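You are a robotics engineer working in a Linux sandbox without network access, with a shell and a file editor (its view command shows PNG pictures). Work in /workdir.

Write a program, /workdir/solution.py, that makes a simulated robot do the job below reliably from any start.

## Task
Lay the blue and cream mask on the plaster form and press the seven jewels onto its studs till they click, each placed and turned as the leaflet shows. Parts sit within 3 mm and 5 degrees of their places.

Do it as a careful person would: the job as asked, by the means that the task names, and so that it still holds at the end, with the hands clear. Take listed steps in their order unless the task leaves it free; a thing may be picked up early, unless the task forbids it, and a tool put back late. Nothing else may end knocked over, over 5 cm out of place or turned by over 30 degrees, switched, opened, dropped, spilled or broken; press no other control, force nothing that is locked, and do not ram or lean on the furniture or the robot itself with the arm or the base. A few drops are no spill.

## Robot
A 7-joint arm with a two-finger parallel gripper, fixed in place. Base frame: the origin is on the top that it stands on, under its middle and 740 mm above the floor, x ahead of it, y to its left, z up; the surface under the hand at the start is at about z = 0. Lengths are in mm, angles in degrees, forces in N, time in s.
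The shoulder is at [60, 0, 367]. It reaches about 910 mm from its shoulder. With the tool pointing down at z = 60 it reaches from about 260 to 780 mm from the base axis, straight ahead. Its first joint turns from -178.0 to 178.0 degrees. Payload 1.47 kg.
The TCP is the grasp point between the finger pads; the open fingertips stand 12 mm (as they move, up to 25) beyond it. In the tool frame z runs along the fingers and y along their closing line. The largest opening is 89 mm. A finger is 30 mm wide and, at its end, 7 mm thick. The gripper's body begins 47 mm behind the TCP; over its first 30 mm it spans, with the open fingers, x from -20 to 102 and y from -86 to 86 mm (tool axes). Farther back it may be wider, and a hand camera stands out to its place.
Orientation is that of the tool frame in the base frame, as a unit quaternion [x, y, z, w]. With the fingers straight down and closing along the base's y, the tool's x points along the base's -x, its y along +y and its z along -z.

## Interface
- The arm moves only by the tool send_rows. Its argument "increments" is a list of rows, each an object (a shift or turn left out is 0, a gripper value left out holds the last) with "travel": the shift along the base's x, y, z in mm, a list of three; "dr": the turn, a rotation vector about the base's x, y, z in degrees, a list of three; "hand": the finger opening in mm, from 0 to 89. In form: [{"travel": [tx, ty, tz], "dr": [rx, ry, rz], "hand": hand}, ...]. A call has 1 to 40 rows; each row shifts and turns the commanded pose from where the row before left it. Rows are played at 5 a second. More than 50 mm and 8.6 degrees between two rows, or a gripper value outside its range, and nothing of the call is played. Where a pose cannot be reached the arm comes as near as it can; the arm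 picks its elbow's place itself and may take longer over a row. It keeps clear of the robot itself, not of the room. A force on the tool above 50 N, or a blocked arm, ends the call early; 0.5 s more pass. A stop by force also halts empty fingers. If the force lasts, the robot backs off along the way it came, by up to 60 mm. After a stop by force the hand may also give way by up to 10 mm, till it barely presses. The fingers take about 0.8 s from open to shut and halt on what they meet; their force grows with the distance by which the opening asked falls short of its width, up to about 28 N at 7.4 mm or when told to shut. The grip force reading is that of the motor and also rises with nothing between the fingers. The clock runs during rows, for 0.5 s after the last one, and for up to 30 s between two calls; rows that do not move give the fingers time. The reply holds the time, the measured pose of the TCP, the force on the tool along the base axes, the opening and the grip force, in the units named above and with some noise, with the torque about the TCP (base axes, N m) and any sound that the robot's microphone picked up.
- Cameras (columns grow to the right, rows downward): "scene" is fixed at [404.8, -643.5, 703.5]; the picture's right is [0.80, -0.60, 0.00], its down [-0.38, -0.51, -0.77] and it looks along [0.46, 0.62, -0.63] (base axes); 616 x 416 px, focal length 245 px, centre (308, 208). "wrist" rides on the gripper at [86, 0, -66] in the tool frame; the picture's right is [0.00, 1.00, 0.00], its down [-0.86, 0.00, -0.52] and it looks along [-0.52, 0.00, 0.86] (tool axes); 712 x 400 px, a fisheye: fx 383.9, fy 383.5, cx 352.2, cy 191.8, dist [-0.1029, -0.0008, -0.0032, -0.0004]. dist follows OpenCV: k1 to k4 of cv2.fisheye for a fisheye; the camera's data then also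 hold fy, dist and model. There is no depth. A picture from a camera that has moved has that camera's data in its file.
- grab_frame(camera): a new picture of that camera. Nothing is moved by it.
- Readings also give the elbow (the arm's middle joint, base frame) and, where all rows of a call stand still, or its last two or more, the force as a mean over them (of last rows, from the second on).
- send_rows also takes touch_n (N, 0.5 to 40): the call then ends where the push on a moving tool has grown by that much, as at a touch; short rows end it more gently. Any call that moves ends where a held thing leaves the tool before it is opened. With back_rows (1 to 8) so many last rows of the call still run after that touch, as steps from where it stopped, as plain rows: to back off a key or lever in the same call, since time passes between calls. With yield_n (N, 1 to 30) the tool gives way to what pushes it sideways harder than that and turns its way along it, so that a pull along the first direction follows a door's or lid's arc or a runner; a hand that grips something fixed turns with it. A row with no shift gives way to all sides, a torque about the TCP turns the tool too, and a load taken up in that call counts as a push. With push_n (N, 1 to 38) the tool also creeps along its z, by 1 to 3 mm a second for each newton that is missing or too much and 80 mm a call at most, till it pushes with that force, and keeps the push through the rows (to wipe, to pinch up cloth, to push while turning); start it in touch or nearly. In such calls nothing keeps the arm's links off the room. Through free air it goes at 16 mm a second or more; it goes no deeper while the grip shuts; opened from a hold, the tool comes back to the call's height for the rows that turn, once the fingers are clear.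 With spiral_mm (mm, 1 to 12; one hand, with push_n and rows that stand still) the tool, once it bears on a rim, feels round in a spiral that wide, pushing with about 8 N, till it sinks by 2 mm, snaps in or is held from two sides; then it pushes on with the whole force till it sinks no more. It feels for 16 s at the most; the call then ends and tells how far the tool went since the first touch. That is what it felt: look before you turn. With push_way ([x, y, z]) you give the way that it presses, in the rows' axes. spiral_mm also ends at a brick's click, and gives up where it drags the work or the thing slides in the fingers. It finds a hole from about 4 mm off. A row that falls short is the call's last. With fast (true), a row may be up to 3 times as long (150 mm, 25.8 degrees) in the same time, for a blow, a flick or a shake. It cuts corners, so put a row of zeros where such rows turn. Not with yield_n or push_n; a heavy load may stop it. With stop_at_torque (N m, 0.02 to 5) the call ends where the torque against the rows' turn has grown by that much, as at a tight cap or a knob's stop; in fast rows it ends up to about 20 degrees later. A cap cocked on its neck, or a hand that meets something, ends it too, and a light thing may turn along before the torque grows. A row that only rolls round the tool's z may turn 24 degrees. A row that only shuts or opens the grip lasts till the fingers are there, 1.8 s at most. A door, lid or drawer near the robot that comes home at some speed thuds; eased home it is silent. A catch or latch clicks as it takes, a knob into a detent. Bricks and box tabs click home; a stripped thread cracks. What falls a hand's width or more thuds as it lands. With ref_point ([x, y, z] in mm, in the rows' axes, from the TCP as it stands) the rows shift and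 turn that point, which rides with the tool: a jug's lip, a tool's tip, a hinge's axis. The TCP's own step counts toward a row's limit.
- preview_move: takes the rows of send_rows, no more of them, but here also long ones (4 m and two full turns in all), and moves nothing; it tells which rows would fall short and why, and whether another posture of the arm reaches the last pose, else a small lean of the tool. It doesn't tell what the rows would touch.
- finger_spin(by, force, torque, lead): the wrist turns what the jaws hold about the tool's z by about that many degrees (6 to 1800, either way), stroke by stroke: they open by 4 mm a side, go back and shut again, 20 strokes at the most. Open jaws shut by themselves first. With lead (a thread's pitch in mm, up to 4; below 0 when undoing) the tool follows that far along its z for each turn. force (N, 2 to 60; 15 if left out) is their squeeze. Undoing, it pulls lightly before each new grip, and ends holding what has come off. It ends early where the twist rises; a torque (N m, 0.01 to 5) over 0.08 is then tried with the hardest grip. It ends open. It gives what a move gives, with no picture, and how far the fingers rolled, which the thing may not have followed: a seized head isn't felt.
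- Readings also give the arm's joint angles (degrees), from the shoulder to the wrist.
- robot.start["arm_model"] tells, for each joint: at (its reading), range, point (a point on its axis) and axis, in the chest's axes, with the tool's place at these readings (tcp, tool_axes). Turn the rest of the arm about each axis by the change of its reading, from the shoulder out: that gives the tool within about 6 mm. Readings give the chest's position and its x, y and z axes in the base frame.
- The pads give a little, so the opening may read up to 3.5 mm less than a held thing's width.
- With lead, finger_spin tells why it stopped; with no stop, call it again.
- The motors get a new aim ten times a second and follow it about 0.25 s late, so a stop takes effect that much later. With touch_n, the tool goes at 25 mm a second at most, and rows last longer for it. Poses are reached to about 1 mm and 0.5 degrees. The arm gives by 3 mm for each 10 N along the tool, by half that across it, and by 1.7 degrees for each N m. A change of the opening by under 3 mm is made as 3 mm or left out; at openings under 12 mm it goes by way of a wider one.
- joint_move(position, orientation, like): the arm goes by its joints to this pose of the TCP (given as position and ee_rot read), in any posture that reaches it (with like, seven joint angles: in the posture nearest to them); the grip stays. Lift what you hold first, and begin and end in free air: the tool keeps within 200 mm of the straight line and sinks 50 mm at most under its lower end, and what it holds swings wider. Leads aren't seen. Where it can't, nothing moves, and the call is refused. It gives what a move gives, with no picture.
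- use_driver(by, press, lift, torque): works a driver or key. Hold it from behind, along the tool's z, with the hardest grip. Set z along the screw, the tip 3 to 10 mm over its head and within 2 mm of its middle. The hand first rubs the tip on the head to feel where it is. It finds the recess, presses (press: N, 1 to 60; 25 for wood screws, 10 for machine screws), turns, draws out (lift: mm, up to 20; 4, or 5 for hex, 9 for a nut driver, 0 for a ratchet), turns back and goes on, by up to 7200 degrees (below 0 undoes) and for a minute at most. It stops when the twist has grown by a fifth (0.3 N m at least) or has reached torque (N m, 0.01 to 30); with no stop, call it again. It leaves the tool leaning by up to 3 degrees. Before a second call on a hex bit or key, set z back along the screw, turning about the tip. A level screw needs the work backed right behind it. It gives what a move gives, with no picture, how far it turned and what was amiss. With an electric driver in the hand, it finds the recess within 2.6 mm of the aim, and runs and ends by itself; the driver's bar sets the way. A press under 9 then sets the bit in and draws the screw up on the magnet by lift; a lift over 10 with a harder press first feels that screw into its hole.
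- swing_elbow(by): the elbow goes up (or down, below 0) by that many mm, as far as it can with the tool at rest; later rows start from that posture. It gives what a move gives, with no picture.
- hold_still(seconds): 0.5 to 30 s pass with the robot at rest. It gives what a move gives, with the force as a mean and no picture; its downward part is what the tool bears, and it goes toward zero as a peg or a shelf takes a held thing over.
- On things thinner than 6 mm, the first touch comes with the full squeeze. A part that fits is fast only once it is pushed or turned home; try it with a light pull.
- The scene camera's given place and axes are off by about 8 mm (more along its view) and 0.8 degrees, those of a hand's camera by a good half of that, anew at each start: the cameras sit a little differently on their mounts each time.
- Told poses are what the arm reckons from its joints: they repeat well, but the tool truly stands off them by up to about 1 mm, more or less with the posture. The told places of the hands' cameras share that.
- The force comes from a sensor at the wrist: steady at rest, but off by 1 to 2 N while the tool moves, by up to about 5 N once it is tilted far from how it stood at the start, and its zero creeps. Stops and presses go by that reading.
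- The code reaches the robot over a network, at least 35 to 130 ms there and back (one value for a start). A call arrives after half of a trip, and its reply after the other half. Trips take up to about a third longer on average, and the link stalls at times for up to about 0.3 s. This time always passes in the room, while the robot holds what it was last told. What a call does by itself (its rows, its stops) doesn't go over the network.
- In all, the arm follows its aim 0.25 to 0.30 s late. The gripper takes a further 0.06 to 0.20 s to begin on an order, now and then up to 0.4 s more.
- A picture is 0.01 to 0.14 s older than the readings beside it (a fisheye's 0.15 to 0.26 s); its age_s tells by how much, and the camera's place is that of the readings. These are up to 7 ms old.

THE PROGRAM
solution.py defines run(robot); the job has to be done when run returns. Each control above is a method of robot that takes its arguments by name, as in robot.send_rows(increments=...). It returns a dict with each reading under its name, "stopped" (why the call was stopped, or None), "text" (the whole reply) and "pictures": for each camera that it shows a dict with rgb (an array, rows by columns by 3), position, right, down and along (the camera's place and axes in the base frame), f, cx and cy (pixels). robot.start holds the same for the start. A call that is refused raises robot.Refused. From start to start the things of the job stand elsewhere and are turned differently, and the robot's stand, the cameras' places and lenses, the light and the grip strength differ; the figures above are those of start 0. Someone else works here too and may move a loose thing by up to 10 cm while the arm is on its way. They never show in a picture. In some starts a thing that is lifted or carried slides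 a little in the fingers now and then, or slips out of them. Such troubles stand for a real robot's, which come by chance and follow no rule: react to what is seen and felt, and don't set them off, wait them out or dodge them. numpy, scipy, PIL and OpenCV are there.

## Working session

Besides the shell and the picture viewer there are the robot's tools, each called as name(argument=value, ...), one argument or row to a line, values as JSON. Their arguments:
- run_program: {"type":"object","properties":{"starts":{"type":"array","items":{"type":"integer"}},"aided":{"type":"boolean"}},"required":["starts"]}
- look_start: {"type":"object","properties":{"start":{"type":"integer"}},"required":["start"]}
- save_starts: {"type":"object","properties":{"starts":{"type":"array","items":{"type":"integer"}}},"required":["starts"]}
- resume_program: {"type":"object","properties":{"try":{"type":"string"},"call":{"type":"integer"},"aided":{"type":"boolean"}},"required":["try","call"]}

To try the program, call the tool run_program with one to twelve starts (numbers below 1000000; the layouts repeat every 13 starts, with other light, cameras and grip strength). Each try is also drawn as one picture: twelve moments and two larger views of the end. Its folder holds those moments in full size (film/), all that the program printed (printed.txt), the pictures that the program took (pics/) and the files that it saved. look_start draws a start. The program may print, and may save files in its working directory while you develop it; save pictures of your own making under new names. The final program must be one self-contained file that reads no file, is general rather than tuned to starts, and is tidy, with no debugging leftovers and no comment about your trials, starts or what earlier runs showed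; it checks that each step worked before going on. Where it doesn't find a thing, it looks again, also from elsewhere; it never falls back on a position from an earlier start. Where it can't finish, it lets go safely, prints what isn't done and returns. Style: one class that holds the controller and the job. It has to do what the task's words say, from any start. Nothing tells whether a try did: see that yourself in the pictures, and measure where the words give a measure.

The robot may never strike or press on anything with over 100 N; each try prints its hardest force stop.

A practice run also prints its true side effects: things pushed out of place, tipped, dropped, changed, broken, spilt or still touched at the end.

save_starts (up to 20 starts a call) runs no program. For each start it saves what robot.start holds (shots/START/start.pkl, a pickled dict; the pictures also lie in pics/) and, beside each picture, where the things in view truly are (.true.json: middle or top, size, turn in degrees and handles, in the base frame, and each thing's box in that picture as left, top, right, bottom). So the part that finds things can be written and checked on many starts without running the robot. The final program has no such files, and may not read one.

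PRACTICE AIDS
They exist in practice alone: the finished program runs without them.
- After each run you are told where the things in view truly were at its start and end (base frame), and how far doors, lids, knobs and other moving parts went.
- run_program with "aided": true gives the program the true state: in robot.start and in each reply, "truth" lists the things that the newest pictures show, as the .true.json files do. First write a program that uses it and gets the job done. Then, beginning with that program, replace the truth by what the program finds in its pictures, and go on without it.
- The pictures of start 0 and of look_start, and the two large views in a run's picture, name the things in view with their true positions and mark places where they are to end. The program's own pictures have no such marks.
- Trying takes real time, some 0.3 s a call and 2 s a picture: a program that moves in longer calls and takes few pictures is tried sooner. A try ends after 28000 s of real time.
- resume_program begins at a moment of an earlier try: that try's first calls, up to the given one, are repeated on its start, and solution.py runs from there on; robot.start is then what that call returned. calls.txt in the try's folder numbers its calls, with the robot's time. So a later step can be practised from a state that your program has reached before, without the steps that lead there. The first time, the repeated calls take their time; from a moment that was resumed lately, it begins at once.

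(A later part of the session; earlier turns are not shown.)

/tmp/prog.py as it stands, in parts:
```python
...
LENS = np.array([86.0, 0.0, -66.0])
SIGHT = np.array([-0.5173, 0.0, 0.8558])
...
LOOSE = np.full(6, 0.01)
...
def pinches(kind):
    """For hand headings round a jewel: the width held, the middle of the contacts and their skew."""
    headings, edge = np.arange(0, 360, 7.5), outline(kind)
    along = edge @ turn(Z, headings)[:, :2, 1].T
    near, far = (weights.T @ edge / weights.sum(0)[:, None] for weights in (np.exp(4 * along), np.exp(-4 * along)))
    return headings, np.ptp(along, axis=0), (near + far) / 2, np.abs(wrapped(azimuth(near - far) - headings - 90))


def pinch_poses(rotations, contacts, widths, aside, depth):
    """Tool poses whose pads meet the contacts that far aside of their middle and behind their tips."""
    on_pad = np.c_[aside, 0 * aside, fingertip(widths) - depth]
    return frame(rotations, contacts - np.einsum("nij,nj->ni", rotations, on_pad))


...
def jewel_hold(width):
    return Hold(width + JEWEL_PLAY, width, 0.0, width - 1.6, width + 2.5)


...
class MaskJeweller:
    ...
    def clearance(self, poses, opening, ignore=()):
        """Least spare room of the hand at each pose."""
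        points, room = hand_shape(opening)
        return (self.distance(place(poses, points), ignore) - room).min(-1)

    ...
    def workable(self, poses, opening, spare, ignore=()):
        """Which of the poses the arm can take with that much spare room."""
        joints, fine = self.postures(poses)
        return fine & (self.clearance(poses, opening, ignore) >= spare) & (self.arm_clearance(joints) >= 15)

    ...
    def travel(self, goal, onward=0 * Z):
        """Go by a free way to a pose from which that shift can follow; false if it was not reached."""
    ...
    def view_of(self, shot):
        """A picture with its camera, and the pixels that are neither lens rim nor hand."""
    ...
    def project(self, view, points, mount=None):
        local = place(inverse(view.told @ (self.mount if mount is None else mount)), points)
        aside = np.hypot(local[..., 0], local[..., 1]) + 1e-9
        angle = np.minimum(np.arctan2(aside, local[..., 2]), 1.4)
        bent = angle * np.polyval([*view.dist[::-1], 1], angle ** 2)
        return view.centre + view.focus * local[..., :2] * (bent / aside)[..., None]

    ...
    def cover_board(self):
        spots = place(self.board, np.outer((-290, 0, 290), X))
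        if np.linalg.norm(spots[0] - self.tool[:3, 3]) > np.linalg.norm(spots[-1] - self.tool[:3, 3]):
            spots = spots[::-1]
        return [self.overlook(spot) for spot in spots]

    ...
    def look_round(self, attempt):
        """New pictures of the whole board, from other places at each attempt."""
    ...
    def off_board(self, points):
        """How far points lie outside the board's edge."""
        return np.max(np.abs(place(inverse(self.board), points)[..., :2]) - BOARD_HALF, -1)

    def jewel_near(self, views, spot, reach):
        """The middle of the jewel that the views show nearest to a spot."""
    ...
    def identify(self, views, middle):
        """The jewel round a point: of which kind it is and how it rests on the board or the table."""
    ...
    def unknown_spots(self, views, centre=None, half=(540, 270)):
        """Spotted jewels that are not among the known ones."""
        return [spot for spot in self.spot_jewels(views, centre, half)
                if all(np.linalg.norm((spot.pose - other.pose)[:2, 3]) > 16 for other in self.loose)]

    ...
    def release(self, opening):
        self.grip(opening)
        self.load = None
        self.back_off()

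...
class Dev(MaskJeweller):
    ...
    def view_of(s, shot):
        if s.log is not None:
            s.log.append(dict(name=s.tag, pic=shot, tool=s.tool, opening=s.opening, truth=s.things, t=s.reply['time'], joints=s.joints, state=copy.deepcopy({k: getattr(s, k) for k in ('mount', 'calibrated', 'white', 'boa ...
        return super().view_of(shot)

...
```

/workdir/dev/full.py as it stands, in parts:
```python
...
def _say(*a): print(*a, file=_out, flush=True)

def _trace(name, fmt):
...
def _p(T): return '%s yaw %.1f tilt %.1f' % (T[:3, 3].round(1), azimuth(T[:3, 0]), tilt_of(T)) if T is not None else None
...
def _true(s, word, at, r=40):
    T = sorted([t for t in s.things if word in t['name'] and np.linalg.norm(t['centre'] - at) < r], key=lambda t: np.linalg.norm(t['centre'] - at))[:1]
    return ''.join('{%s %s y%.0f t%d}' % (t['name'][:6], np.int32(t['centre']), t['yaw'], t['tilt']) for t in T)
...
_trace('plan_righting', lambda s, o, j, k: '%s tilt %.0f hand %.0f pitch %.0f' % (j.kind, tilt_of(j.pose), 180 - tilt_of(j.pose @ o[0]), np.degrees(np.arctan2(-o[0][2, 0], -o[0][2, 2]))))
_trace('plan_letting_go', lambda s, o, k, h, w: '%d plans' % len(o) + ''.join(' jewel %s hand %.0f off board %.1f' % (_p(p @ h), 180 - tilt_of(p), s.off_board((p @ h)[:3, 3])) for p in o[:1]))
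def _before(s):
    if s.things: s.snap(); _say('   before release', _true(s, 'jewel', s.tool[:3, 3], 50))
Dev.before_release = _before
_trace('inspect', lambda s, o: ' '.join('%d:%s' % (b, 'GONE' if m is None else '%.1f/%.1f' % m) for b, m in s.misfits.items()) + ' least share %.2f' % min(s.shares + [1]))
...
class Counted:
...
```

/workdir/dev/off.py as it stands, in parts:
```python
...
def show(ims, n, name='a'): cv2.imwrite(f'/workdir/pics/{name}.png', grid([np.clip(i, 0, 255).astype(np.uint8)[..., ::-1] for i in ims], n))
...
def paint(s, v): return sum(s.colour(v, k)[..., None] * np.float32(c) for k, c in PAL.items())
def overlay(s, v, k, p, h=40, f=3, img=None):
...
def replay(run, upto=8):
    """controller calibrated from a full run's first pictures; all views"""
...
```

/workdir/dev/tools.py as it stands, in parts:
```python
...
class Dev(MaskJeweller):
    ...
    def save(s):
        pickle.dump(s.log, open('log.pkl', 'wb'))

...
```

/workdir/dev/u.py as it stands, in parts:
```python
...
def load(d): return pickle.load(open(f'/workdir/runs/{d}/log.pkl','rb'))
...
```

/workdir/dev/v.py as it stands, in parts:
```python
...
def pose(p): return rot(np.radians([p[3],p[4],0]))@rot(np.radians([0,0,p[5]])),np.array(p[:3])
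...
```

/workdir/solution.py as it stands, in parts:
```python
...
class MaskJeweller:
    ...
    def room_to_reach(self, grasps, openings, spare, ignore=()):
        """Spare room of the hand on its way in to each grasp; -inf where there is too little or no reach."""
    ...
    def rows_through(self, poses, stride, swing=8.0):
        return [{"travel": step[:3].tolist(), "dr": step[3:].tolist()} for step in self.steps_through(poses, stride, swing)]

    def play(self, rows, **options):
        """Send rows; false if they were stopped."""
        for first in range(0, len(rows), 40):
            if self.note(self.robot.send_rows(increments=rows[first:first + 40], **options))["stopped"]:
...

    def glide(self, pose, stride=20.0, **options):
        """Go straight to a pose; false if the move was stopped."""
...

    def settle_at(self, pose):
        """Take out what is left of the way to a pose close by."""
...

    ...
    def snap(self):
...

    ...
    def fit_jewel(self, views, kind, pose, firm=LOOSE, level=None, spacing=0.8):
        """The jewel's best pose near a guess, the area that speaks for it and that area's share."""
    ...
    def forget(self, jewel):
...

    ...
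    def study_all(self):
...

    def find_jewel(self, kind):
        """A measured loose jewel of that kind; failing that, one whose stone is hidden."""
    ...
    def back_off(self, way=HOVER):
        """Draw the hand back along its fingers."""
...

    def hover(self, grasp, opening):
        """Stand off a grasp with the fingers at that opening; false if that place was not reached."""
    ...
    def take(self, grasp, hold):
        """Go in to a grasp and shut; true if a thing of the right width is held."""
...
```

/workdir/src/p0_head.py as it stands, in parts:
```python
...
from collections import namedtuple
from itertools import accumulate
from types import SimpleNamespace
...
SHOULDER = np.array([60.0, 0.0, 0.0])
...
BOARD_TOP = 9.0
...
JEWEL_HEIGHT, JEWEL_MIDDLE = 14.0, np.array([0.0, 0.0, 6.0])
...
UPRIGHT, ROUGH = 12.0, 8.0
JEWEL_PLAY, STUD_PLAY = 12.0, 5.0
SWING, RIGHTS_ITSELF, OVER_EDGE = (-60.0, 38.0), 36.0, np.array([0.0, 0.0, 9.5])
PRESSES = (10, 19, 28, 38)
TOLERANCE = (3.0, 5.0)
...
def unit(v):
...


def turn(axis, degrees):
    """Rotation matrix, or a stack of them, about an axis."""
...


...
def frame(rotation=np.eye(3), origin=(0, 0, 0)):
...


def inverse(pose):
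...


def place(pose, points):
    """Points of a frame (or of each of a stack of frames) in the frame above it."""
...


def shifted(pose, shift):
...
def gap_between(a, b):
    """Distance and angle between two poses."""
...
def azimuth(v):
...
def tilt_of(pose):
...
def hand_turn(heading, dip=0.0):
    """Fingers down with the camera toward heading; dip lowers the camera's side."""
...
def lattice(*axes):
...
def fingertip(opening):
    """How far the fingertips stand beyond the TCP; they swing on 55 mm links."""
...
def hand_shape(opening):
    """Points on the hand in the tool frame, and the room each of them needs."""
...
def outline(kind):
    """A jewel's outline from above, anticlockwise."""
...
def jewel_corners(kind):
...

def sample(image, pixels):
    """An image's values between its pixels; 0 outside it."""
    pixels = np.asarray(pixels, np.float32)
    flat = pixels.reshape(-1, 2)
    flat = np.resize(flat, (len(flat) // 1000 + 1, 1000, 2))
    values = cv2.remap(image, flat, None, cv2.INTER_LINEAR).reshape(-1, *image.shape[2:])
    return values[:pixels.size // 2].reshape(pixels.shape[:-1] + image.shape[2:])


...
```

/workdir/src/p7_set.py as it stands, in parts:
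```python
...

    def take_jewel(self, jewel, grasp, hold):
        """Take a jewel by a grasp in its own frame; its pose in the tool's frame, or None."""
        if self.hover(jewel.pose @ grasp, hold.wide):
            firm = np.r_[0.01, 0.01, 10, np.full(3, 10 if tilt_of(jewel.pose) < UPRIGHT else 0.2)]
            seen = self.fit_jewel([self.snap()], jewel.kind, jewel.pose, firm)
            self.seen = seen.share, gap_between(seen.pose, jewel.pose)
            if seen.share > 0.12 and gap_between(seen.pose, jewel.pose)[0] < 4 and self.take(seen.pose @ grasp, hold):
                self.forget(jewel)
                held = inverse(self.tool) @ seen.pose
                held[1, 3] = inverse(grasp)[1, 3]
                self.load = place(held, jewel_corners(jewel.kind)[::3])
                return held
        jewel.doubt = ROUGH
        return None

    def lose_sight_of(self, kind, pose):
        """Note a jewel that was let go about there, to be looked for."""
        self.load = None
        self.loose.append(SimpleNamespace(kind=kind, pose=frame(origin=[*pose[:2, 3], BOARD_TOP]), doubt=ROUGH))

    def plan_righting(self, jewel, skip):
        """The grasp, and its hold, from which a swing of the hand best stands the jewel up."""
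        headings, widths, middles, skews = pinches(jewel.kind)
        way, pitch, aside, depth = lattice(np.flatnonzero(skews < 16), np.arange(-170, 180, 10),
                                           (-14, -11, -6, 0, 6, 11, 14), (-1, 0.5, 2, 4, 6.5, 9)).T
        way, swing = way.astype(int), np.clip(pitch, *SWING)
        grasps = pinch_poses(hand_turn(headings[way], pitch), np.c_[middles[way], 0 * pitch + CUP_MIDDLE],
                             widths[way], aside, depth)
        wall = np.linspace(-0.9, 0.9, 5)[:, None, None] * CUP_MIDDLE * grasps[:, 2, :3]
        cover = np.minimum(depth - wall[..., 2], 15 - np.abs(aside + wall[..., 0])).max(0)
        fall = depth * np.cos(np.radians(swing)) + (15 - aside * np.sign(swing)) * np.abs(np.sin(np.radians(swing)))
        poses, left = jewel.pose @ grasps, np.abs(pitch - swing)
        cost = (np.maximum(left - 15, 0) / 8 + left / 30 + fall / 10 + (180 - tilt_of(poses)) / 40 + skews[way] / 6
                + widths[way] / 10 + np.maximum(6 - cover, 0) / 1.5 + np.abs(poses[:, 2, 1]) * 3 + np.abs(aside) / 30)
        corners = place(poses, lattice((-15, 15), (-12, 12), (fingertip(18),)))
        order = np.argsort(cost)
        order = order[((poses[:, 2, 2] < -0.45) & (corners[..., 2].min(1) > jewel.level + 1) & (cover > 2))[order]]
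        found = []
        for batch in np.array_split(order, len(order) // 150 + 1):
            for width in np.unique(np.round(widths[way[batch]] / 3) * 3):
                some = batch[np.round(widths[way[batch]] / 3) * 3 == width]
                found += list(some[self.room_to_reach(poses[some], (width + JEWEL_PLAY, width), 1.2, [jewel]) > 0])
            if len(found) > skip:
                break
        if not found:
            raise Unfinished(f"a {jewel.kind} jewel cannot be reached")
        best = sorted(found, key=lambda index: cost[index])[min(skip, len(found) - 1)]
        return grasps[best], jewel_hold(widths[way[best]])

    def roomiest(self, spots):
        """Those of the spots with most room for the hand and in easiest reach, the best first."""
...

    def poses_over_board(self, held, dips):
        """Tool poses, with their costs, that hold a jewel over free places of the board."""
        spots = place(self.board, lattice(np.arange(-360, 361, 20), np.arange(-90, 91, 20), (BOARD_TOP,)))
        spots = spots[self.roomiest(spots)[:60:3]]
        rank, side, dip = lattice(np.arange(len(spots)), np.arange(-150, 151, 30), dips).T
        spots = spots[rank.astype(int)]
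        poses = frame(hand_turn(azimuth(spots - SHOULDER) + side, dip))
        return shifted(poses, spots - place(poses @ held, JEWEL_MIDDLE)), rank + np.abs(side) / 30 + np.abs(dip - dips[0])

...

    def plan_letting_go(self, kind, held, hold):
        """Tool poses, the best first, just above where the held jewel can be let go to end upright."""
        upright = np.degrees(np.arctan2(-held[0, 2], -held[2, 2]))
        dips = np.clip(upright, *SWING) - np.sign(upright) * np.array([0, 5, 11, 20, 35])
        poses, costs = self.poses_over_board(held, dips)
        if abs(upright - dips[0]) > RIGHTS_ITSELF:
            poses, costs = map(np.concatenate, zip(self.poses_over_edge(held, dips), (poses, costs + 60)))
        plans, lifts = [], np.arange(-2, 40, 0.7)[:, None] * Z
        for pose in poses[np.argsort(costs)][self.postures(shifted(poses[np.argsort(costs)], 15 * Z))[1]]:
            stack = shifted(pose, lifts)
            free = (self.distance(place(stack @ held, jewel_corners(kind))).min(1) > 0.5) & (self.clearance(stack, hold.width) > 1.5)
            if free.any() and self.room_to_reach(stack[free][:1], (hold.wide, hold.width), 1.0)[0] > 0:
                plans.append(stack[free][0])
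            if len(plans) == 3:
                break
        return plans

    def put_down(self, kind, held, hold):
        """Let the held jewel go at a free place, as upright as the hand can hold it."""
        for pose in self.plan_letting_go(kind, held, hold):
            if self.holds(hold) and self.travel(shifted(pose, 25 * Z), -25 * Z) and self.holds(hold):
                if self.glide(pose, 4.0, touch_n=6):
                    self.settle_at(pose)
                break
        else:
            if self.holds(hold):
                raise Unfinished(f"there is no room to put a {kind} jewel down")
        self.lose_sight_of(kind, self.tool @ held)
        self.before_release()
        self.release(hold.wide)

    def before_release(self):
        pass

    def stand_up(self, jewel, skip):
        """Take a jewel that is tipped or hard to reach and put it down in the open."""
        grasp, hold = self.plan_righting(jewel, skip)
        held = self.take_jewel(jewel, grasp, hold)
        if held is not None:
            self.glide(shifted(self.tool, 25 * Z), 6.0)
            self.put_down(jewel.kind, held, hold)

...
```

View /workdir/pics/a.png

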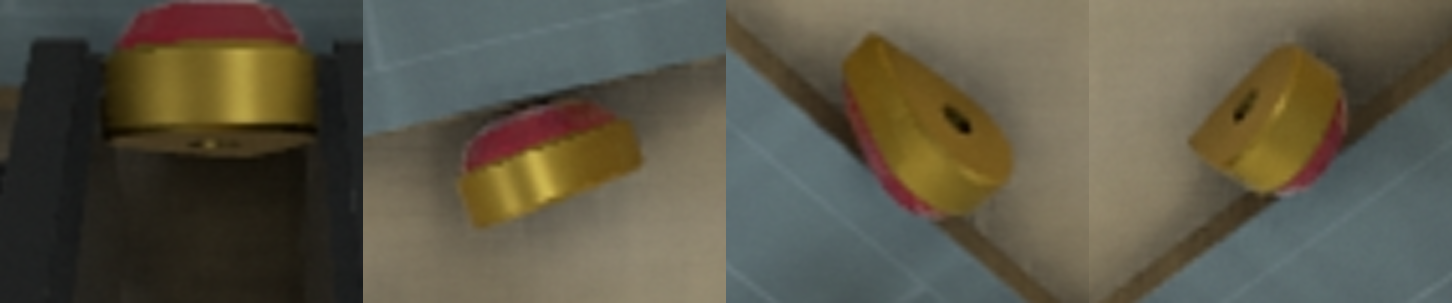

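```bash
cd /workdir && cp -r src src_023 && cat > /tmp/e.py <<'E'
from dev.sub import *
cut('p7_set.py','    def take_jewel','    def lose_sight_of','''    def come_over(self, jewel, grasp, opening):
        """Stand off a tool pose in a jewel's frame; the jewel's pose as seen from there, or None."""
        if not self.hover(jewel.pose @ grasp, opening):
            return None
        firm = np.r_[0.01, 0.01, 10, np.full(3, 10 if tilt_of(jewel.pose) < UPRIGHT else 0.2)]
        seen = self.fit_jewel([self.snap()], jewel.kind, jewel.pose, firm)
        self.seen = seen.share, gap_between(seen.pose, jewel.pose)
        return seen.pose if seen.share > 0.12 and gap_between(seen.pose, jewel.pose)[0] < 4 else None

    def take_jewel(self, jewel, grasp, hold):
        """Take a jewel by a grasp in its own frame; its pose in the tool's frame, or None."""
        seen = self.come_over(jewel, grasp, hold.wide)
        if seen is None or not self.take(seen @ grasp, hold):
            jewel.doubt = ROUGH
            return None
        self.forget(jewel)
        held = inverse(self.tool) @ seen
        held[1, 3] = inverse(grasp)[1, 3]
        self.load = place(held, jewel_corners(jewel.kind)[::3])
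        return held

''')
sub('p7_set.py','    def stand_up(self','''    def plan_toppling(self, jewel):
        """Tool poses along which the shut fingers roll a jewel onto its socket, or None."""
        ahead, track = toppling(jewel.kind, jewel.pose)
        for side, dip, aside in sorted(lattice((90, 270), (0, -15, 15, -30), (0, -6, 6)), key=lambda way: abs(way[1]) + abs(way[2])):
            rotation = hand_turn(azimuth(ahead) + side, dip)
            poses = frame(rotation, track - 7 * ahead - rotation @ [aside, 0, fingertip(0)])
            if np.all(self.room_to_reach(poses[[0, len(poses) // 2, -1]], (0,), 1.2, [jewel]) > 0):
                return poses
        return None

    def topple(self, jewel, poses):
        seen = self.come_over(jewel, inverse(jewel.pose) @ poses[0], 0.0)
        if seen is not None:
            poses = shifted(poses, place(seen, JEWEL_MIDDLE) - place(jewel.pose, JEWEL_MIDDLE))
            self.glide(poses[0] @ frame(origin=-15 * Z), 10.0)
            if self.glide(poses[0], 4.0, touch_n=5):
                self.settle_at(poses[0])
                self.play(self.rows_through(poses[1:], 2.0), touch_n=6)
            self.back_off()
        self.forget(jewel)
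        self.lose_sight_of(jewel.kind, jewel.pose)

    def stand_up(self''')
sub('p0_head.py','def sample(image','''def toppling(kind, pose):
    """The way to push a tipped jewel, and the track of a fingertip that rolls it past its balance."""
    ahead, corners = -unit(pose[:3, 2] * [1, 1, 0]), place(pose, jewel_corners(kind))
    middle, table = place(pose, JEWEL_MIDDLE) * [1, 1, 0], slice(-len(outline(kind)), None)
    profile, track = np.c_[(corners - middle) @ ahead, corners[:, 2]], []
    for _ in np.arange(tilt_of(pose), TOPPLED, -5):
        height = profile[table, 1].max() - 1.2
        track.append([profile[profile[:, 1] > height, 0].min(), height])
        pivot = profile[np.argmin(profile[:, 1] - 0.04 * profile[:, 0])]
        profile = (profile - pivot) @ turn(Z, 5)[:2, :2] + pivot
    return ahead, middle + np.vstack([np.subtract(track[0], [4, 0]), track]) @ [ahead, Z]


def sample(image''')
sub('p0_head.py','PRESSES =','TOPPLED = 33.0\nPRESSES =')
E
dev/py /tmp/e.py
cat > dev/state.py <<'E'
import pickle,sys,glob
def state(run, index=-1):
    L=pickle.load(open(f'/workdir/runs/{run}/log.pkl','rb'))
    return L[index]['state']
if __name__=='__main__':
    print("\nSTATE = pickle.loads(%r)"%pickle.dumps(state(sys.argv[1],int(sys.argv[2]))))
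E
cat > dev/mkr.sh <<'E'
#!/bin/bash
# usage: mkr.sh script run logindex  (script runs after dev/full.py's tracing, with the controller's state of that picture)
cd /workdir
cat src/p*.py dev/tools.py dev/full.py > solution.py
python3 dev/state.py $2 $3 >> solution.py
cat >> solution.py <<'F'

def begin(robot):
    s = Dev(robot); s.calls = 0; s.click_force = None; s.robot = Counted(robot, s)
    for k, v in STATE.items(): setattr(s, k, v)
    return s
F
cat dev/$1.py >> solution.py
python3 -c "import ast;ast.parse(open('solution.py').read())"
E
chmod +x dev/mkr.sh
cat > dev/y3.py <<'E'

def run(robot):
    s = begin(robot)
    s.overview = []
    s.loose = [j for j in s.loose if j.doubt != ROUGH]
    s.lose_sight_of('red', frame(origin=[156, 418, 0]))
    s.study_all()
    j = s.find_jewel('red')
    poses = s.plan_toppling(j)
    print(poses[:, :3, 3] - poses[0, :3, 3], poses[0])
    s.topple(j, poses)
    s.study_all()
    s.save()
    print(open('trace.txt').read())
E
dev/mkr.sh y3 023_start0 -1
```

```text
(no output)
```

resume_program(
  try="023_start0",
  call=169,
  aided=true,
)

```text
start 0: the program ran to its end; ended at 367 s after 30 calls; force stops 0; side effects: none; picture: runs/024_start0/film.png
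truly, at the start (base frame, mm): plaster face form middle [249.0, 519.0, 37.0], turned -42.0 degrees; blue and cream mask middle [334.0, 765.0, 32.0], turned 98.0 degrees; red teardrop jewel middle [449.0, 264.0, 7.0], turned -135.0 degrees; green pointed jewel middle [267.0, 299.0, 16.0], turned -166.0 degrees; green pointed jewel middle [231.0, 206.0, 16.0], turned -24.0 degrees; purple round jewel middle [307.0, 315.0, 16.0], turned 1.0 degrees; purple round jewel middle [405.0, 496.0, 16.0], turned -14.0 degrees; orange square jewel middle [167.0, 315.0, 16.0], turned -175.0 degrees; orange square jewel middle [322.0, 149.0, 16.0], turned 106.0 degrees; jewel project board middle [295.0, 540.0, 5.0], turned -90.0 degrees
truly, at the end (base frame, mm): plaster face form middle [249.0, 519.0, 37.0], turned -42.0 degrees; blue and cream mask middle [250.0, 520.0, 46.0], turned -42.0 degrees; red teardrop jewel middle [156.0, 419.0, 7.0], turned -36.0 degrees; green pointed jewel middle [267.0, 299.0, 16.0], turned -166.0 degrees; green pointed jewel middle [231.0, 206.0, 16.0], turned -24.0 degrees; purple round jewel middle [307.0, 315.0, 16.0], turned 1.0 degrees; purple round jewel middle [405.0, 496.0, 16.0], turned -14.0 degrees; jewel project board middle [295.0, 540.0, 5.0], turned -90.0 degrees; jewel leaflet middle [571.0, 543.0, 133.0], turned -94.0 degrees
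[[  0.     0.     0.  ]
 [ -3.96  -0.58   0.  ]
 [ -5.2   -0.76   1.19]
 [ -6.51  -0.95   2.27]
 [ -7.92  -1.16   3.21]
 [ -9.4   -1.37   4.03]
 [-10.95  -1.6    4.7 ]
 [-12.4   -1.81   5.22]
 [-14.02  -2.05   5.6 ]
 [-15.68  -2.29   5.82]
 [-17.35  -2.53   5.89]
 [-18.68  -2.73   5.8 ]
 [-20.33  -2.97   5.56]] [[  0.14  -0.99   0.   173.28]
 [ -0.99  -0.14   0.   422.65]
 [  0.     0.    -1.    36.54]
 [  0.     0.     0.     1.  ]]
[9|3] identify red [148.4 419.    8.7] yaw -79.7 tilt 91.3 share 0.78 views 3{red te [156 418   8] y-82 t90}
[30|7] identify red [150.1 420.9  11.2] yaw -39.8 tilt 120.4 share 0.79 views 3{red te [156 419   7] y-36 t124}
```

```bash
cd /workdir && cat > dev/y3.py <<'E'

def run(robot):
    s = begin(robot)
    s.overview = []
    s.loose = [j for j in s.loose if j.doubt != ROUGH]
    s.lose_sight_of('red', frame(origin=[156, 418, 0]))
    s.study_all()
    j = s.find_jewel('red')
    poses = s.plan_toppling(j)
    seen = s.come_over(j, inverse(j.pose) @ poses[0], 0.0)
    print(_p(j.pose), _p(seen), s.opening)
    poses = shifted(poses, place(seen, JEWEL_MIDDLE) - place(j.pose, JEWEL_MIDDLE))
    s.glide(poses[0] @ frame(origin=-15 * Z), 10.0)
    s.glide(poses[0], 4.0, touch_n=5); s.settle_at(poses[0])
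    for p in poses:
        s.glide(p, 2.0); s.snap()
        print((s.tool - poses[0])[:3, 3].round(1), _true(s, 'red', s.tool[:3, 3], 80))
    s.save()
E
dev/mkr.sh y3 023_start0 -1
```

```text
(no output)
```

resume_program(
  try="023_start0",
  call=169,
  aided=true,
)

```text
start 0: the program ran to its end; ended at 372 s after 58 calls; force stops 0; side effects: none; picture: runs/025_start0/film.png
truly, at the start (base frame, mm): plaster face form middle [249.0, 519.0, 37.0], turned -42.0 degrees; blue and cream mask middle [334.0, 765.0, 32.0], turned 98.0 degrees; red teardrop jewel middle [449.0, 264.0, 7.0], turned -135.0 degrees; green pointed jewel middle [267.0, 299.0, 16.0], turned -166.0 degrees; green pointed jewel middle [231.0, 206.0, 16.0], turned -24.0 degrees; purple round jewel middle [307.0, 315.0, 16.0], turned 1.0 degrees; purple round jewel middle [405.0, 496.0, 16.0], turned -14.0 degrees; orange square jewel middle [167.0, 315.0, 16.0], turned -175.0 degrees; orange square jewel middle [322.0, 149.0, 16.0], turned 106.0 degrees; jewel project board middle [295.0, 540.0, 5.0], turned -90.0 degrees
truly, at the end (base frame, mm): plaster face form middle [249.0, 519.0, 37.0], turned -42.0 degrees; blue and cream mask middle [250.0, 520.0, 46.0], turned -42.0 degrees; red teardrop jewel middle [138.0, 418.0, 7.0], turned -156.0 degrees; green pointed jewel middle [267.0, 299.0, 16.0], turned -166.0 degrees; green pointed jewel middle [231.0, 206.0, 16.0], turned -24.0 degrees; purple round jewel middle [307.0, 315.0, 16.0], turned 1.0 degrees; purple round jewel middle [405.0, 496.0, 16.0], turned -14.0 degrees; orange square jewel middle [167.0, 315.0, 16.0], turned -175.0 degrees; jewel project board middle [295.0, 540.0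, 5.0], turned -90.0 degrees; jewel leaflet middle [571.0, 543.0, 133.0], turned -94.0 degrees
[148.5 419.1   8.9] yaw -79.1 tilt 92.2 [148.  418.6   8.8] yaw -78.7 tilt 91.7 0.0
[0.1 0.1 0.2] {red te [156 418   8] y-82 t90}
[-2.6 -0.5  0.6] {red te [156 418   8] y-83 t89}
[-5.6 -0.9  1.4] {red te [155 418   9] y-96 t83}
[-7.  -1.1  1.7] {red te [154 418   9] y-103 t79}
[-7.9 -0.6  2.9] {red te [154 418  10] y-108 t77}
[-9.7 -1.2  4.3] {red te [138 418   7] y-156 t0}
[-10.2  -1.9   4.3] {red te [138 418   7] y-156 t0}
[-12.3  -1.    5. ] {red te [138 418   7] y-156 t0}
[-14.4  -2.2   6.4] {red te [138 418   7] y-156 t0}
[-15.2  -1.6   6.2] {red te [138 418   7] y-156 t0}
[-17.3  -2.9   6. ] {red te [138 418   7] y-156 t0}
[-18.8  -1.9   6. ] {red te [138 418   7] y-156 t0}
[-20.5  -2.8   6. ] {red te [138 418   7] y-156 t0}
```

```bash
cd /workdir && cat > /tmp/v.py <<'E'
from dev.off import *
import sys
run=sorted(glob.glob('/workdir/runs/*'))[-1].split('/')[-1]
s,get,L=replay(run)
ims=[]
for i in range(len(L)-13,len(L)-1):
    v=get(i); u=s.project(v,place(v.tool,[0,0,24]))+[-20,0]; ims.append(up(cv2.getRectSubPix(v.rgb,(161,121),tuple(map(float,u))),2)*1.5)
show(ims,4)
E
dev/py /tmp/v.py
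```

```text
(no output)
```

View /workdir/pics/a.png

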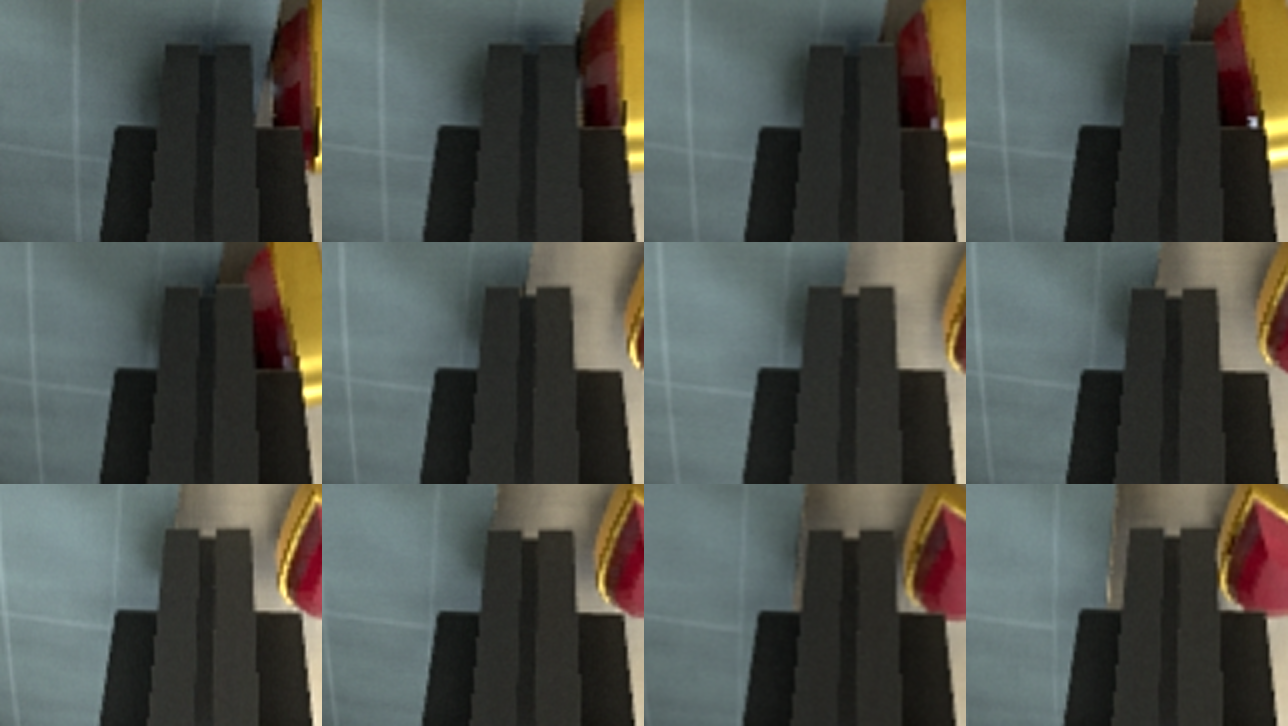

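```bash
cd /workdir && cat > /tmp/e.py <<'E'
from dev.sub import *
cut('p7_set.py','    def poses_over_board','    def put_down','''    def plan_letting_go(self, kind, held, hold):
        """Tool poses over free places, the best first, where the held jewel is let go low and near upright."""
        upright = np.degrees(np.arctan2(-held[0, 2], -held[2, 2]))
        dips = np.clip(upright, *SWING) - np.sign(upright) * np.array([0, 6, 12, 20, 30, 45])
        spots = place(self.board, lattice(np.arange(-360, 361, 20), np.arange(-90, 91, 20), (BOARD_TOP,)))
        spots = spots[self.roomiest(spots)[:60:3]]
        rank, side, dip = lattice(np.arange(len(spots)), np.arange(-150, 151, 30), dips).T
        spots = spots[rank.astype(int)]
        poses = frame(hand_turn(azimuth(spots - SHOULDER) + side, dip))
        poses = shifted(poses, spots - place(poses @ held, JEWEL_MIDDLE))
        points, room = hand_shape(hold.width)
        jewel_sinks = BOARD_TOP + 0.3 - place(poses @ held, jewel_corners(kind))[..., 2].min(1)
        fall = np.maximum(BOARD_TOP + 1.3 - (place(poses, points)[..., 2] - room).min(1) - jewel_sinks, 0)
        poses = shifted(poses, (jewel_sinks + fall)[:, None] * Z)
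        poses = poses[np.argsort(letting_go_cost(tilt_of(poses @ held), fall) + rank / 8 + np.abs(side) / 240)]
        for batch in np.array_split(poses, 12):
            yield from batch[self.room_to_reach(batch, (hold.wide, hold.width), 0.5) > 0]

''')
sub('p7_set.py','for pose in self.plan_letting_go(kind, held, hold):','for pose in islice(self.plan_letting_go(kind, held, hold), 4):')
sub('p0_head.py','import accumulate','import accumulate, islice')
sub('p0_head.py','SWING, RIGHTS_ITSELF, OVER_EDGE = (-60.0, 38.0), 36.0, np.array([0.0, 0.0, 9.5])\nTOPPLED = 33.0','SWING, RIGHTS_ITSELF, INVERTED = (-63.0, 38.0), 35.0, 150.0')
sub('p0_head.py','TOPPLED, -5','RIGHTS_ITSELF, -5')
sub('p0_head.py','def toppling(','''def letting_go_cost(tilt, fall):
    """How bad it is to let a jewel go at that tilt and that high."""
    return np.interp(tilt, (0, RIGHTS_ITSELF, 60, 95, 125, 180), (0, 1, 6, 6, 9, 20)) + fall / 3


def toppling(''')
cut('p7_set.py','        fall = depth * np.cos','        corners = place(poses, lattice((-15','''        poses, left, lean = jewel.pose @ grasps, np.abs(pitch - swing), np.radians(swing)
        fall = (depth * np.cos(lean) + (15 - aside * np.sign(lean)) * np.abs(np.sin(lean))
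                - np.interp(left, (0, 40, 90, 180), (2.5, 7, 7, 9)))
        cost = (letting_go_cost(left, np.maximum(fall, 0)) + (180 - tilt_of(poses)) / 60 + skews[way] / 6
                + widths[way] / 10 + np.maximum(6 - cover, 0) / 1.5 + np.abs(poses[:, 2, 1]) * 3 + np.abs(aside) / 30)
''')
sub('p7_set.py','''lattice(np.flatnonzero(skews < 16), np.arange(-170, 180, 10),
                                           (-14, -11, -6, 0, 6, 11, 14), (-1, 0.5, 2, 4, 6.5, 9)).T''','''lattice(np.flatnonzero(skews < 16), np.arange(-176, 180, 8),
                                           np.arange(-12, 13, 3), (-1, 0.5, 2, 3.5, 5, 7)).T''')
sub('/workdir/dev/full.py',"""_trace('plan_letting_go', lambda s, o, k, h, w: '%d plans' % len(o) + ''.join(' jewel %s hand %.0f off board %.1f' % (_p(p @ h), 180 - tilt_of(p), s.off_board((p @ h)[:3, 3])) for p in o[:1]))
def _before(s):
    if s.things: s.snap(); _say('   before release', _true(s, 'jewel', s.tool[:3, 3], 50))
""","""def _before(s, kind, held):
    s.let_go = (round(float(tilt_of(s.tool @ held))), round(float(place(s.tool @ held, jewel_corners(kind))[:, 2].min() - BOARD_TOP), 1))
    _say('   let go at tilt, fall', s.let_go, _p(s.tool @ held), 'hand %.0f' % (180 - tilt_of(s.tool)))
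_trace('topple', lambda s, o, j, p: '%s tilt %.0f' % (j.kind, tilt_of(j.pose)))
""")
sub('p7_set.py','self.before_release()','self.before_release(kind, held)')
sub('p7_set.py','def before_release(self)','def before_release(self, kind, held)')
E
dev/py /tmp/e.py
cat > /tmp/t.py <<'E'
from dev.off import *
import time
s,get,L=replay('023_start8'); get(37)
s.joints=L[37]['joints']
base=[j for j in s.loose]
spot=np.array([511,-222,9.])
s.loose=[]
for kind,tilt,spin in [('red',180,0),('green',180,0),('purple',180,0),('orange',180,0),('orange',122,0),('orange',137,0),('orange',90,0),('green',90,0),('green',130,0),('purple',90,0),('purple',122,0),('red',124,122.6),('red',90,122.6),('red',124,0),('purple',35,0),('red',35,0),('green',35,0)]:
    R=turn(Z,40)@turn(X,tilt)@turn(Z,spin); p=frame(R,spot); p=shifted(p,(9-place(p,jewel_corners(kind))[:,2].min())*Z)
    j=SimpleNamespace(kind=kind,pose=p,level=9.,doubt=1.); s.loose=[j]
    t=time.time()
    try:
        g,h=s.plan_righting(j,0); held=inverse(g); t1=time.time()-t; s.loose=[]
        P=list(islice(s.plan_letting_go(kind,held,h),4)); q=P[0]
        c=place(held,[0,0,4])
        print(kind,tilt,'hand %.0f roll %.0f w %.1f aside %.0f depth %.1f'%(180-tilt_of(p@g),np.degrees(np.arcsin((p@g)[2,1])),h.width,c[0],fingertip(h.width)-c[2]),'-> hand %.0f tilt %.0f fall %.1f'%(180-tilt_of(q),tilt_of(q@held),place(q@held,jewel_corners(kind))[:,2].min()-9),len(P),'%.1f %.1f s'%(t1,time.time()-t-t1))
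    except Unfinished as e: print(kind,tilt,e)
E
dev/py /tmp/t.py
```

```text
red 180 hand 12 roll -0 w 20.9 aside -10 depth 3.2 -> hand 63 tilt 105 fall 0.3 4 0.2 0.1 s
green 180 hand 12 roll -0 w 17.0 aside -9 depth 3.5 -> hand 63 tilt 105 fall 0.3 4 0.2 0.1 s
purple 180 hand 12 roll -0 w 18.8 aside -9 depth 3.5 -> hand 63 tilt 105 fall 0.3 4 0.2 0.1 s
orange 180 hand 12 roll -0 w 16.0 aside -9 depth 3.5 -> hand 63 tilt 105 fall 0.3 4 0.2 0.1 s
orange 122 hand 10 roll 0 w 16.0 aside -9 depth 3.5 -> hand 63 tilt 49 fall 0.3 4 0.2 0.1 s
orange 137 hand 1 roll 0 w 16.0 aside -9 depth 7.0 -> hand 63 tilt 73 fall 1.0 4 0.2 0.1 s
orange 90 hand 2 roll 0 w 16.0 aside -12 depth 5.0 -> hand 63 tilt 25 fall 0.3 4 0.2 0.1 s
green 90 hand 2 roll 0 w 28.0 aside -12 depth 5.0 -> hand 63 tilt 25 fall 0.3 4 0.2 0.1 s
green 130 hand 18 roll 0 w 28.0 aside -6 depth 2.0 -> hand 63 tilt 49 fall 1.2 4 0.2 0.1 s
purple 90 hand 2 roll 0 w 19.0 aside -12 depth 7.0 -> hand 63 tilt 25 fall 0.3 4 0.2 0.1 s
purple 122 hand 18 roll 0 w 19.0 aside -6 depth 2.0 -> hand 63 tilt 41 fall 1.0 4 0.2 0.1 s
red 124 hand 22 roll -22 w 20.9 aside 7 depth -0.4 -> hand 32 tilt 96 fall 0.3 4 0.1 0.2 s
red 90 a red jewel cannot be reached
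red 124 hand 20 roll 0 w 20.9 aside -6 depth 3.4 -> hand 63 tilt 41 fall 0.3 4 0.2 0.1 s
purple 35 hand 35 roll 0 w 19.0 aside 6 depth 2.0 -> hand 0 tilt 0 fall 0.3 4 0.2 0.2 s
red 35 hand 35 roll 0 w 20.9 aside 5 depth 2.0 -> hand 0 tilt 0 fall 0.3 4 0.2 0.2 s
green 35 hand 35 roll 0 w 28.0 aside 6 depth 2.0 -> hand 0 tilt 0 fall 0.3 4 0.2 0.2 s
```

```bash
cd /workdir && cat > dev/y4.py <<'E'

class Short(list):
    def append(l, x): list.append(l, {'name': x['name']})

def true_tilt(s, j):
    T = sorted([t for t in s.things if 'jewel' in t['name'][-6:]], key=lambda t: np.linalg.norm(t['centre'] - place(j.pose, JEWEL_MIDDLE)))
    return T[0]['tilt'] if T else -1

def mess(s, j, rng):
    headings, widths, middles, skews = pinches(j.kind)
    for _ in range(60):
        way = rng.choice(np.flatnonzero((skews < 3)))
        g = pinch_poses(hand_turn(headings[[way]], 28), np.c_[middles[[way]], [4.0]], widths[[way]], np.array([12.0]), 1.0)[0]
        hold = jewel_hold(widths[way])
        if s.room_to_reach((j.pose @ g)[None], (hold.wide, hold.width), 0.8, [j])[0] > 0: break
    else:
        return s.stand_up(j, 0)
    held = s.take_jewel(j, g, hold)
    if held is None: return
    s.glide(shifted(s.tool, 25 * Z), 6.0)
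    spots = place(s.board, lattice(np.arange(-360, 361, 20), np.arange(-90, 91, 20), (BOARD_TOP,)))
    spot = spots[s.roomiest(spots)[0]]
    for _ in range(40):
        p = frame(hand_turn(azimuth(spot - SHOULDER) + rng.uniform(-150, 150), rng.uniform(-70, -55)))
        p = shifted(p, spot + 30 * Z - place(p @ held, JEWEL_MIDDLE))
        while s.clearance(p, hold.wide) < 1.5: p = shifted(p, Z)
        if p[2, 3] < 70 and s.workable(p[None], hold.wide, 1.0)[0] and s.travel(p): break
    s.lose_sight_of(j.kind, s.tool @ held); s.release(hold.wide)

def run(robot):
    s = begin(robot); s.log = Short(); rng = np.random.default_rng(SEED)
    s.overview = s.cover_board()
    s.study_all()
    others = []
    for kind in KINDS:
        mine = min([j for j in s.loose if j.kind == kind], key=lambda j: tilt_of(j.pose))
        others = [j for j in s.loose if j is not mine]
        line, rounds = '', 0
        for step in range(STEPS):
            s.study_all()
            cand = [j for j in s.loose if all(j is not o for o in others)]
            if not cand:
                s.loose += s.unknown_spots(s.look_round(0)); line += ' LOST'; continue
            j = cand[0]; t = tilt_of(j.pose)
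            line += ' %d' % true_tilt(s, j) + ('(%s%d)' % (j.kind[0], t) if abs(t - true_tilt(s, j)) > 10 or j.kind != kind else '') + ('T' if j.level == 0 else '')
            try:
                if t < UPRIGHT:
                    mess(s, j, rng); line += ' |'; rounds += 1; continue
                poses = s.plan_toppling(j) if 60 < t < INVERTED and (rounds % 2 or kind == 'red') else None
                if poses is not None:
                    s.topple(j, poses); line += ' C'
                else:
                    s.let_go = None; s.stand_up(j, 0); line += ' A%s' % (str(s.let_go).replace(' ', ''),)
            except Unfinished as e:
                line += ' ' + str(e); break
        print(kind, line)
SEED, STEPS, KINDS = 1, 26, ('red', 'green', 'purple', 'orange')
E
dev/mkr.sh y4 023_start8 29
```

```text
(no output)
```

resume_program(
  try="023_start8",
  call=84,
  aided=true,
)

```text
start 8: the program ran to its end; ended at 4273 s after 2294 calls; force stops 0; side effects: none; picture: runs/026_start8/film.png
truly, at the start (base frame, mm): plaster face form middle [429.0, -44.0, 37.0], turned 121.0 degrees; blue and cream mask middle [267.0, 103.0, 32.0], turned -37.0 degrees; red teardrop jewel middle [713.0, -304.0, 16.0], turned -141.0 degrees; green pointed jewel middle [593.0, -401.0, 8.0], turned 109.0 degrees; green pointed jewel middle [759.0, -125.0, 8.0], turned -64.0 degrees; purple round jewel middle [402.0, -187.0, 11.0], turned 8.0 degrees; purple round jewel middle [565.0, -141.0, 16.0], turned 22.0 degrees; orange square jewel middle [635.0, -231.0, 16.0], turned -97.0 degrees; orange square jewel middle [518.0, -329.0, 8.0], turned 18.0 degrees
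truly, at the end (base frame, mm): plaster face form middle [429.0, -44.0, 37.0], turned 121.0 degrees; blue and cream mask middle [267.0, 103.0, 32.0], turned -37.0 degrees; green pointed jewel middle [534.0, -270.0, 16.0], turned 138.0 degrees; green pointed jewel middle [759.0, -125.0, 8.0], turned -64.0 degrees; purple round jewel middle [402.0, -187.0, 11.0], turned 8.0 degrees; purple round jewel middle [628.0, -66.0, 16.0], turned 103.0 degrees; orange square jewel middle [635.0, -231.0, 16.0], turned -97.0 degrees; orange square jewel middle [518.0, -329.0, 8.0], turned 18.0 degrees; jewel project board middle [460.0, -51.0, 5.0], turned -43.0 degrees; jewel leaflet middle [705.0, 96.0, 133.0], turned -43.0 degrees
red  0 | 0 | 180 A(104,0.6) 180 A(105,0.5) 180 A(105,0.7) 90 C 180 A(105,0.4) 180 A(105,0.1) 180 A(105,-0.3) 180 A(105,1.0) 180 A(104,0.4) 180 A(105,0.1) 180 A(105,0.8) 90 C 0 | 90 C 0 | 90 C 180 A(105,0.3) 180 A(105,0.4) 180 A(105,0.6) 180 A(105,1.1) 180 A(105,0.7) 180 A(105,0.3) 180 A(174,63.8) 0 |
green  90T A(35,70.7) 90(r91) a red jewel cannot be reached
purple  0 | 0 | 90 A(31,-0.4) 0 | 180 A(97,1.2) 180 A(105,1.3) 180(o118) C 180 A(105,1.8) 180 A(105,0.6) 180 A(105,0.9) 180 A(105,1.2) 180 A(105,-0.3) 180 A(105,3.0) 180 A(105,1.0) 180 A(105,1.0) 180 A(105,1.6) 180 A(105,1.0) 180 A(105,1.5) 180 A(105,2.6) 180 A(105,0.8) 180 A(106,0.4) 180 A(105,1.4) 180 A(105,1.0) 180 A(105,0.8) 180 A(105,1.1) 180(o117) C
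orange  180(p178) A(105,1.7) 180(p179) A(106,0.4) 180(p179) A(105,1.5) 180(p179) A(105,2.4) 180(p179) A(105,1.6) 180(p179) A(105,4.4) 180(p177) A(105,1.2) 180(p178) A(105,1.3) 180(p175) A(97,2.3) 180(p177) A(105,2.3) 180(o123) ANone 180(p177) A(104,2.1) 180(p179) A(104,1.2) 180(p179) A(105,0.7) 180(p179) A(105,1.2) 180(p179) A(105,0.4) 180(p179) A(105,0.6) 180(p179) A(105,1.0) 180(p178) A(105,0.7) 180(p179) A(105,0.5) 180(p178) A(105,0.2) 180(o117) ANone 180(p177) A(105,0.9) 180(p177) A(105,3.1) 180(p178) A(105,0.9) 180(p179) A(105,1.1)
```

```bash
cd /workdir && grep -E "identify" runs/026_start8/trace.txt | grep -E "t180" | awk '{print $3, $(NF-8), $(NF-7)}' | head -0; grep -E "identify orange.*purple" runs/026_start8/trace.txt; grep -E "identify purple.*t180" runs/026_start8/trace.txt | sed 's/.*share \([0-9.]*\).*/\1/' | tr '\n' ' '; echo; grep -E "identify red.*t180" runs/026_start8/trace.txt | sed 's/.*share \([0-9.]*\).*/\1/' | tr '\n' ' '; ls runs/026_start8/pics | head -8; ls runs/026_start8/pics | wc -l; cat runs/026_start8/pics/$(ls runs/026_start8/pics | grep wrist.json | sed -n 3p); grep -n -B6 -A3 "70.7\|63.8" runs/026_start8/trace.txt | cut -c1-170
```

```text
[933|133] identify orange [624.4 -71.3  19.7] yaw 150.0 tilt 118.2 share 0.83 views 3{purple [627 -68  16] y162 t180}
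[1487|209] identify orange [623.6 -70.4  19.8] yaw 147.5 tilt 117.4 share 0.82 views 3{purple [627 -67  16] y101 t180}
[1819|253] identify orange [621.8 -67.1  20.2] yaw 73.4 tilt 123.9 share 0.84 views 3{purple [627 -69  16] y177 t180}
[2165|297] identify orange [623.  -70.1  19.5] yaw 151.2 tilt 117.1 share 0.84 views 3{purple [626 -67  16] y-155 t180}
0.76 0.77 0.74 0.76 0.77 0.76 0.76 0.75 0.76 0.76 0.74 0.76 0.76 0.75 0.76 0.75 0.76 0.75 0.76 0.76 0.74 0.75 0.75 0.75 0.75 0.74 0.77 0.75 0.76 0.76 0.77 0.76 0.76 0.75 0.75 0.75 0.75 0.75 0.76 0.75 0.77 0.76 0.77 0.76 
0.77 0.79 0.77 0.77 0.77 0.77 0.76 0.78 0.78 0.77 0.78 0.75 0.76 0.77 0.77 0.78 0.78 1002_wrist.json
1002_wrist.png
1017_wrist.json
1017_wrist.png
1020_wrist.json
1020_wrist.png
1023_wrist.json
1023_wrist.png
630
{"position": [692.1, -149.0, 148.8], "right": [-0.6319, -0.7751, -0.0061], "down": [-0.6341, 0.5125, 0.579], "along": [-0.4457, 0.3697, -0.8153], "f": 383.9, "cx": 352.2, "cy": 191.8, "fy": 383.5, "dist": [-0.1029, -0.0008, -0.0032, -0.0004], "model": "fisheye", "age_s": 0.22}110-[700|99] identify red [ 539.2 -235.4   22.2] yaw 64.2 tilt 178.2 share 0.78 views 3{red te [ 543 -237   16] y66 t180}
111-[700|99] plan_righting red tilt 178 hand 10 pitch -168
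112-[702|99] straighten 
113-[712|100] take True want 20.9 got 20.8
114-[714|100] play stopped: stopped in row 4: the held thing left the tool; the commanded pose is now the measured one
115-[714|100] travel FAILED [ 511.7 -245.5   64.2] yaw 33.2 tilt 117.0 stopped in row 4: the held thing left the tool; the commanded pose is now the measured one
116:   let go at tilt, fall (174, 63.8) [ 528.8 -226.7   87.2] yaw 70.1 tilt 173.5 hand 13
117-[726|103] identify red [ 495.3 -227.4    8.8] yaw 72.6 tilt 1.3 share 0.62 views 3{red te [ 494 -227   16] y73 t0}
118-[737|104] take True want 20.9 got 20.8
119-[751|107] identify red [ 525.6 -183.9   18.5] yaw -174.6 tilt 91.9 share 0.73 views 3{red te [ 530 -191   17] y-170 t90}
120-[751|107] plan_righting green tilt 95 hand 5 pitch -96
121-[763|108] take True want 28.0 got 27.6
122-[765|108] play stopped: stopped in row 13: the held thing left the tool; the commanded pose is now the measured one
123-[765|108] travel FAILED [ 639.2 -115.3   60.4] yaw 50.0 tilt 117.0 stopped in row 13: the held thing left the tool; the commanded pose is now the measured one
124:   let go at tilt, fall (35, 70.7) [ 643.9 -112.9   84.6] yaw 140.3 tilt 35.5 hand 61
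125-[770|108] straighten 
126-[785|110] take True want 18.8 got 18.8
127-[799|113] identify purple [ 575.  -105.     8.6] yaw -0.3 tilt 0.3 share 0.63 views 3{purple [ 576 -105   16] y-41 t0}
```

```bash
cd /workdir && cat >> dev/off.py <<'E'
def from_files(s, run, upto, count, opening=28.0):
    """views rebuilt from the pictures that the tool saved, the last ones before a call"""
    from PIL import Image
    F = sorted(glob.glob(f'/workdir/runs/{run}/pics/*_wrist.json'), key=lambda f: int(f.split('/')[-1].split('_')[0]))
    F = [f for f in F if int(f.split('/')[-1].split('_')[0]) <= upto][-count:]; V = []
    for f in F:
        d = json.load(open(f)); d['rgb'] = np.array(Image.open(f[:-4] + 'png').convert('RGB'))
        cam = frame(np.transpose([d['right'], d['down'], d['along']]), d['position'])
        s.tool = cam @ inverse(frame(np.transpose([Y, np.cross(SIGHT, Y), SIGHT]), LENS)); s.opening = opening
        V.append(s.view_of(d))
    return V
E
cat > /tmp/t.py <<'E'
from dev.off import *
s,get,L=replay('023_start8'); get(29)
print(sorted(int(f.split('/')[-1].split('_')[0]) for f in glob.glob('/workdir/runs/026_start8/pics/*_wrist.json'))[128:136])
ims=[]
for c in (933,1487):
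    V=from_files(s,'026_start8',c,3)
    m=s.jewel_near(V,np.array([627,-68,15.]),12); print(m)
    j=s.identify(V,m); print(j.kind,j.score,j.share,tilt_of(j.pose))
    k=s.fit_jewel(V,'purple',frame(turn(X,180),[626,-68,23]),LOOSE,9.); print(k.score,k.share,k.pose[:3,3])
    ims+=[overlay(s,v,j.kind,j.pose) for v in V]+[overlay(s,v,'purple',k.pose,img=paint(s,v)) for v in V]
show(ims,6)
E
dev/py /tmp/t.py
```

```text
[1049, 1052, 1055, 1074, 1077, 1080, 1085, 1092]
[618.  -63.5   4. ]
orange -145.68927613079447 -0.5942161456522486 88.63858554460356
-184.13656236071702 -0.6396552288312978 [629.78 -71.91  23.6 ]
[625.5 -68.   18. ]
orange 219.07496943360198 0.7968217682480448 179.0124554130581
206.77032777815324 0.6870895138095402 [625.66 -67.28  22.1 ]
```

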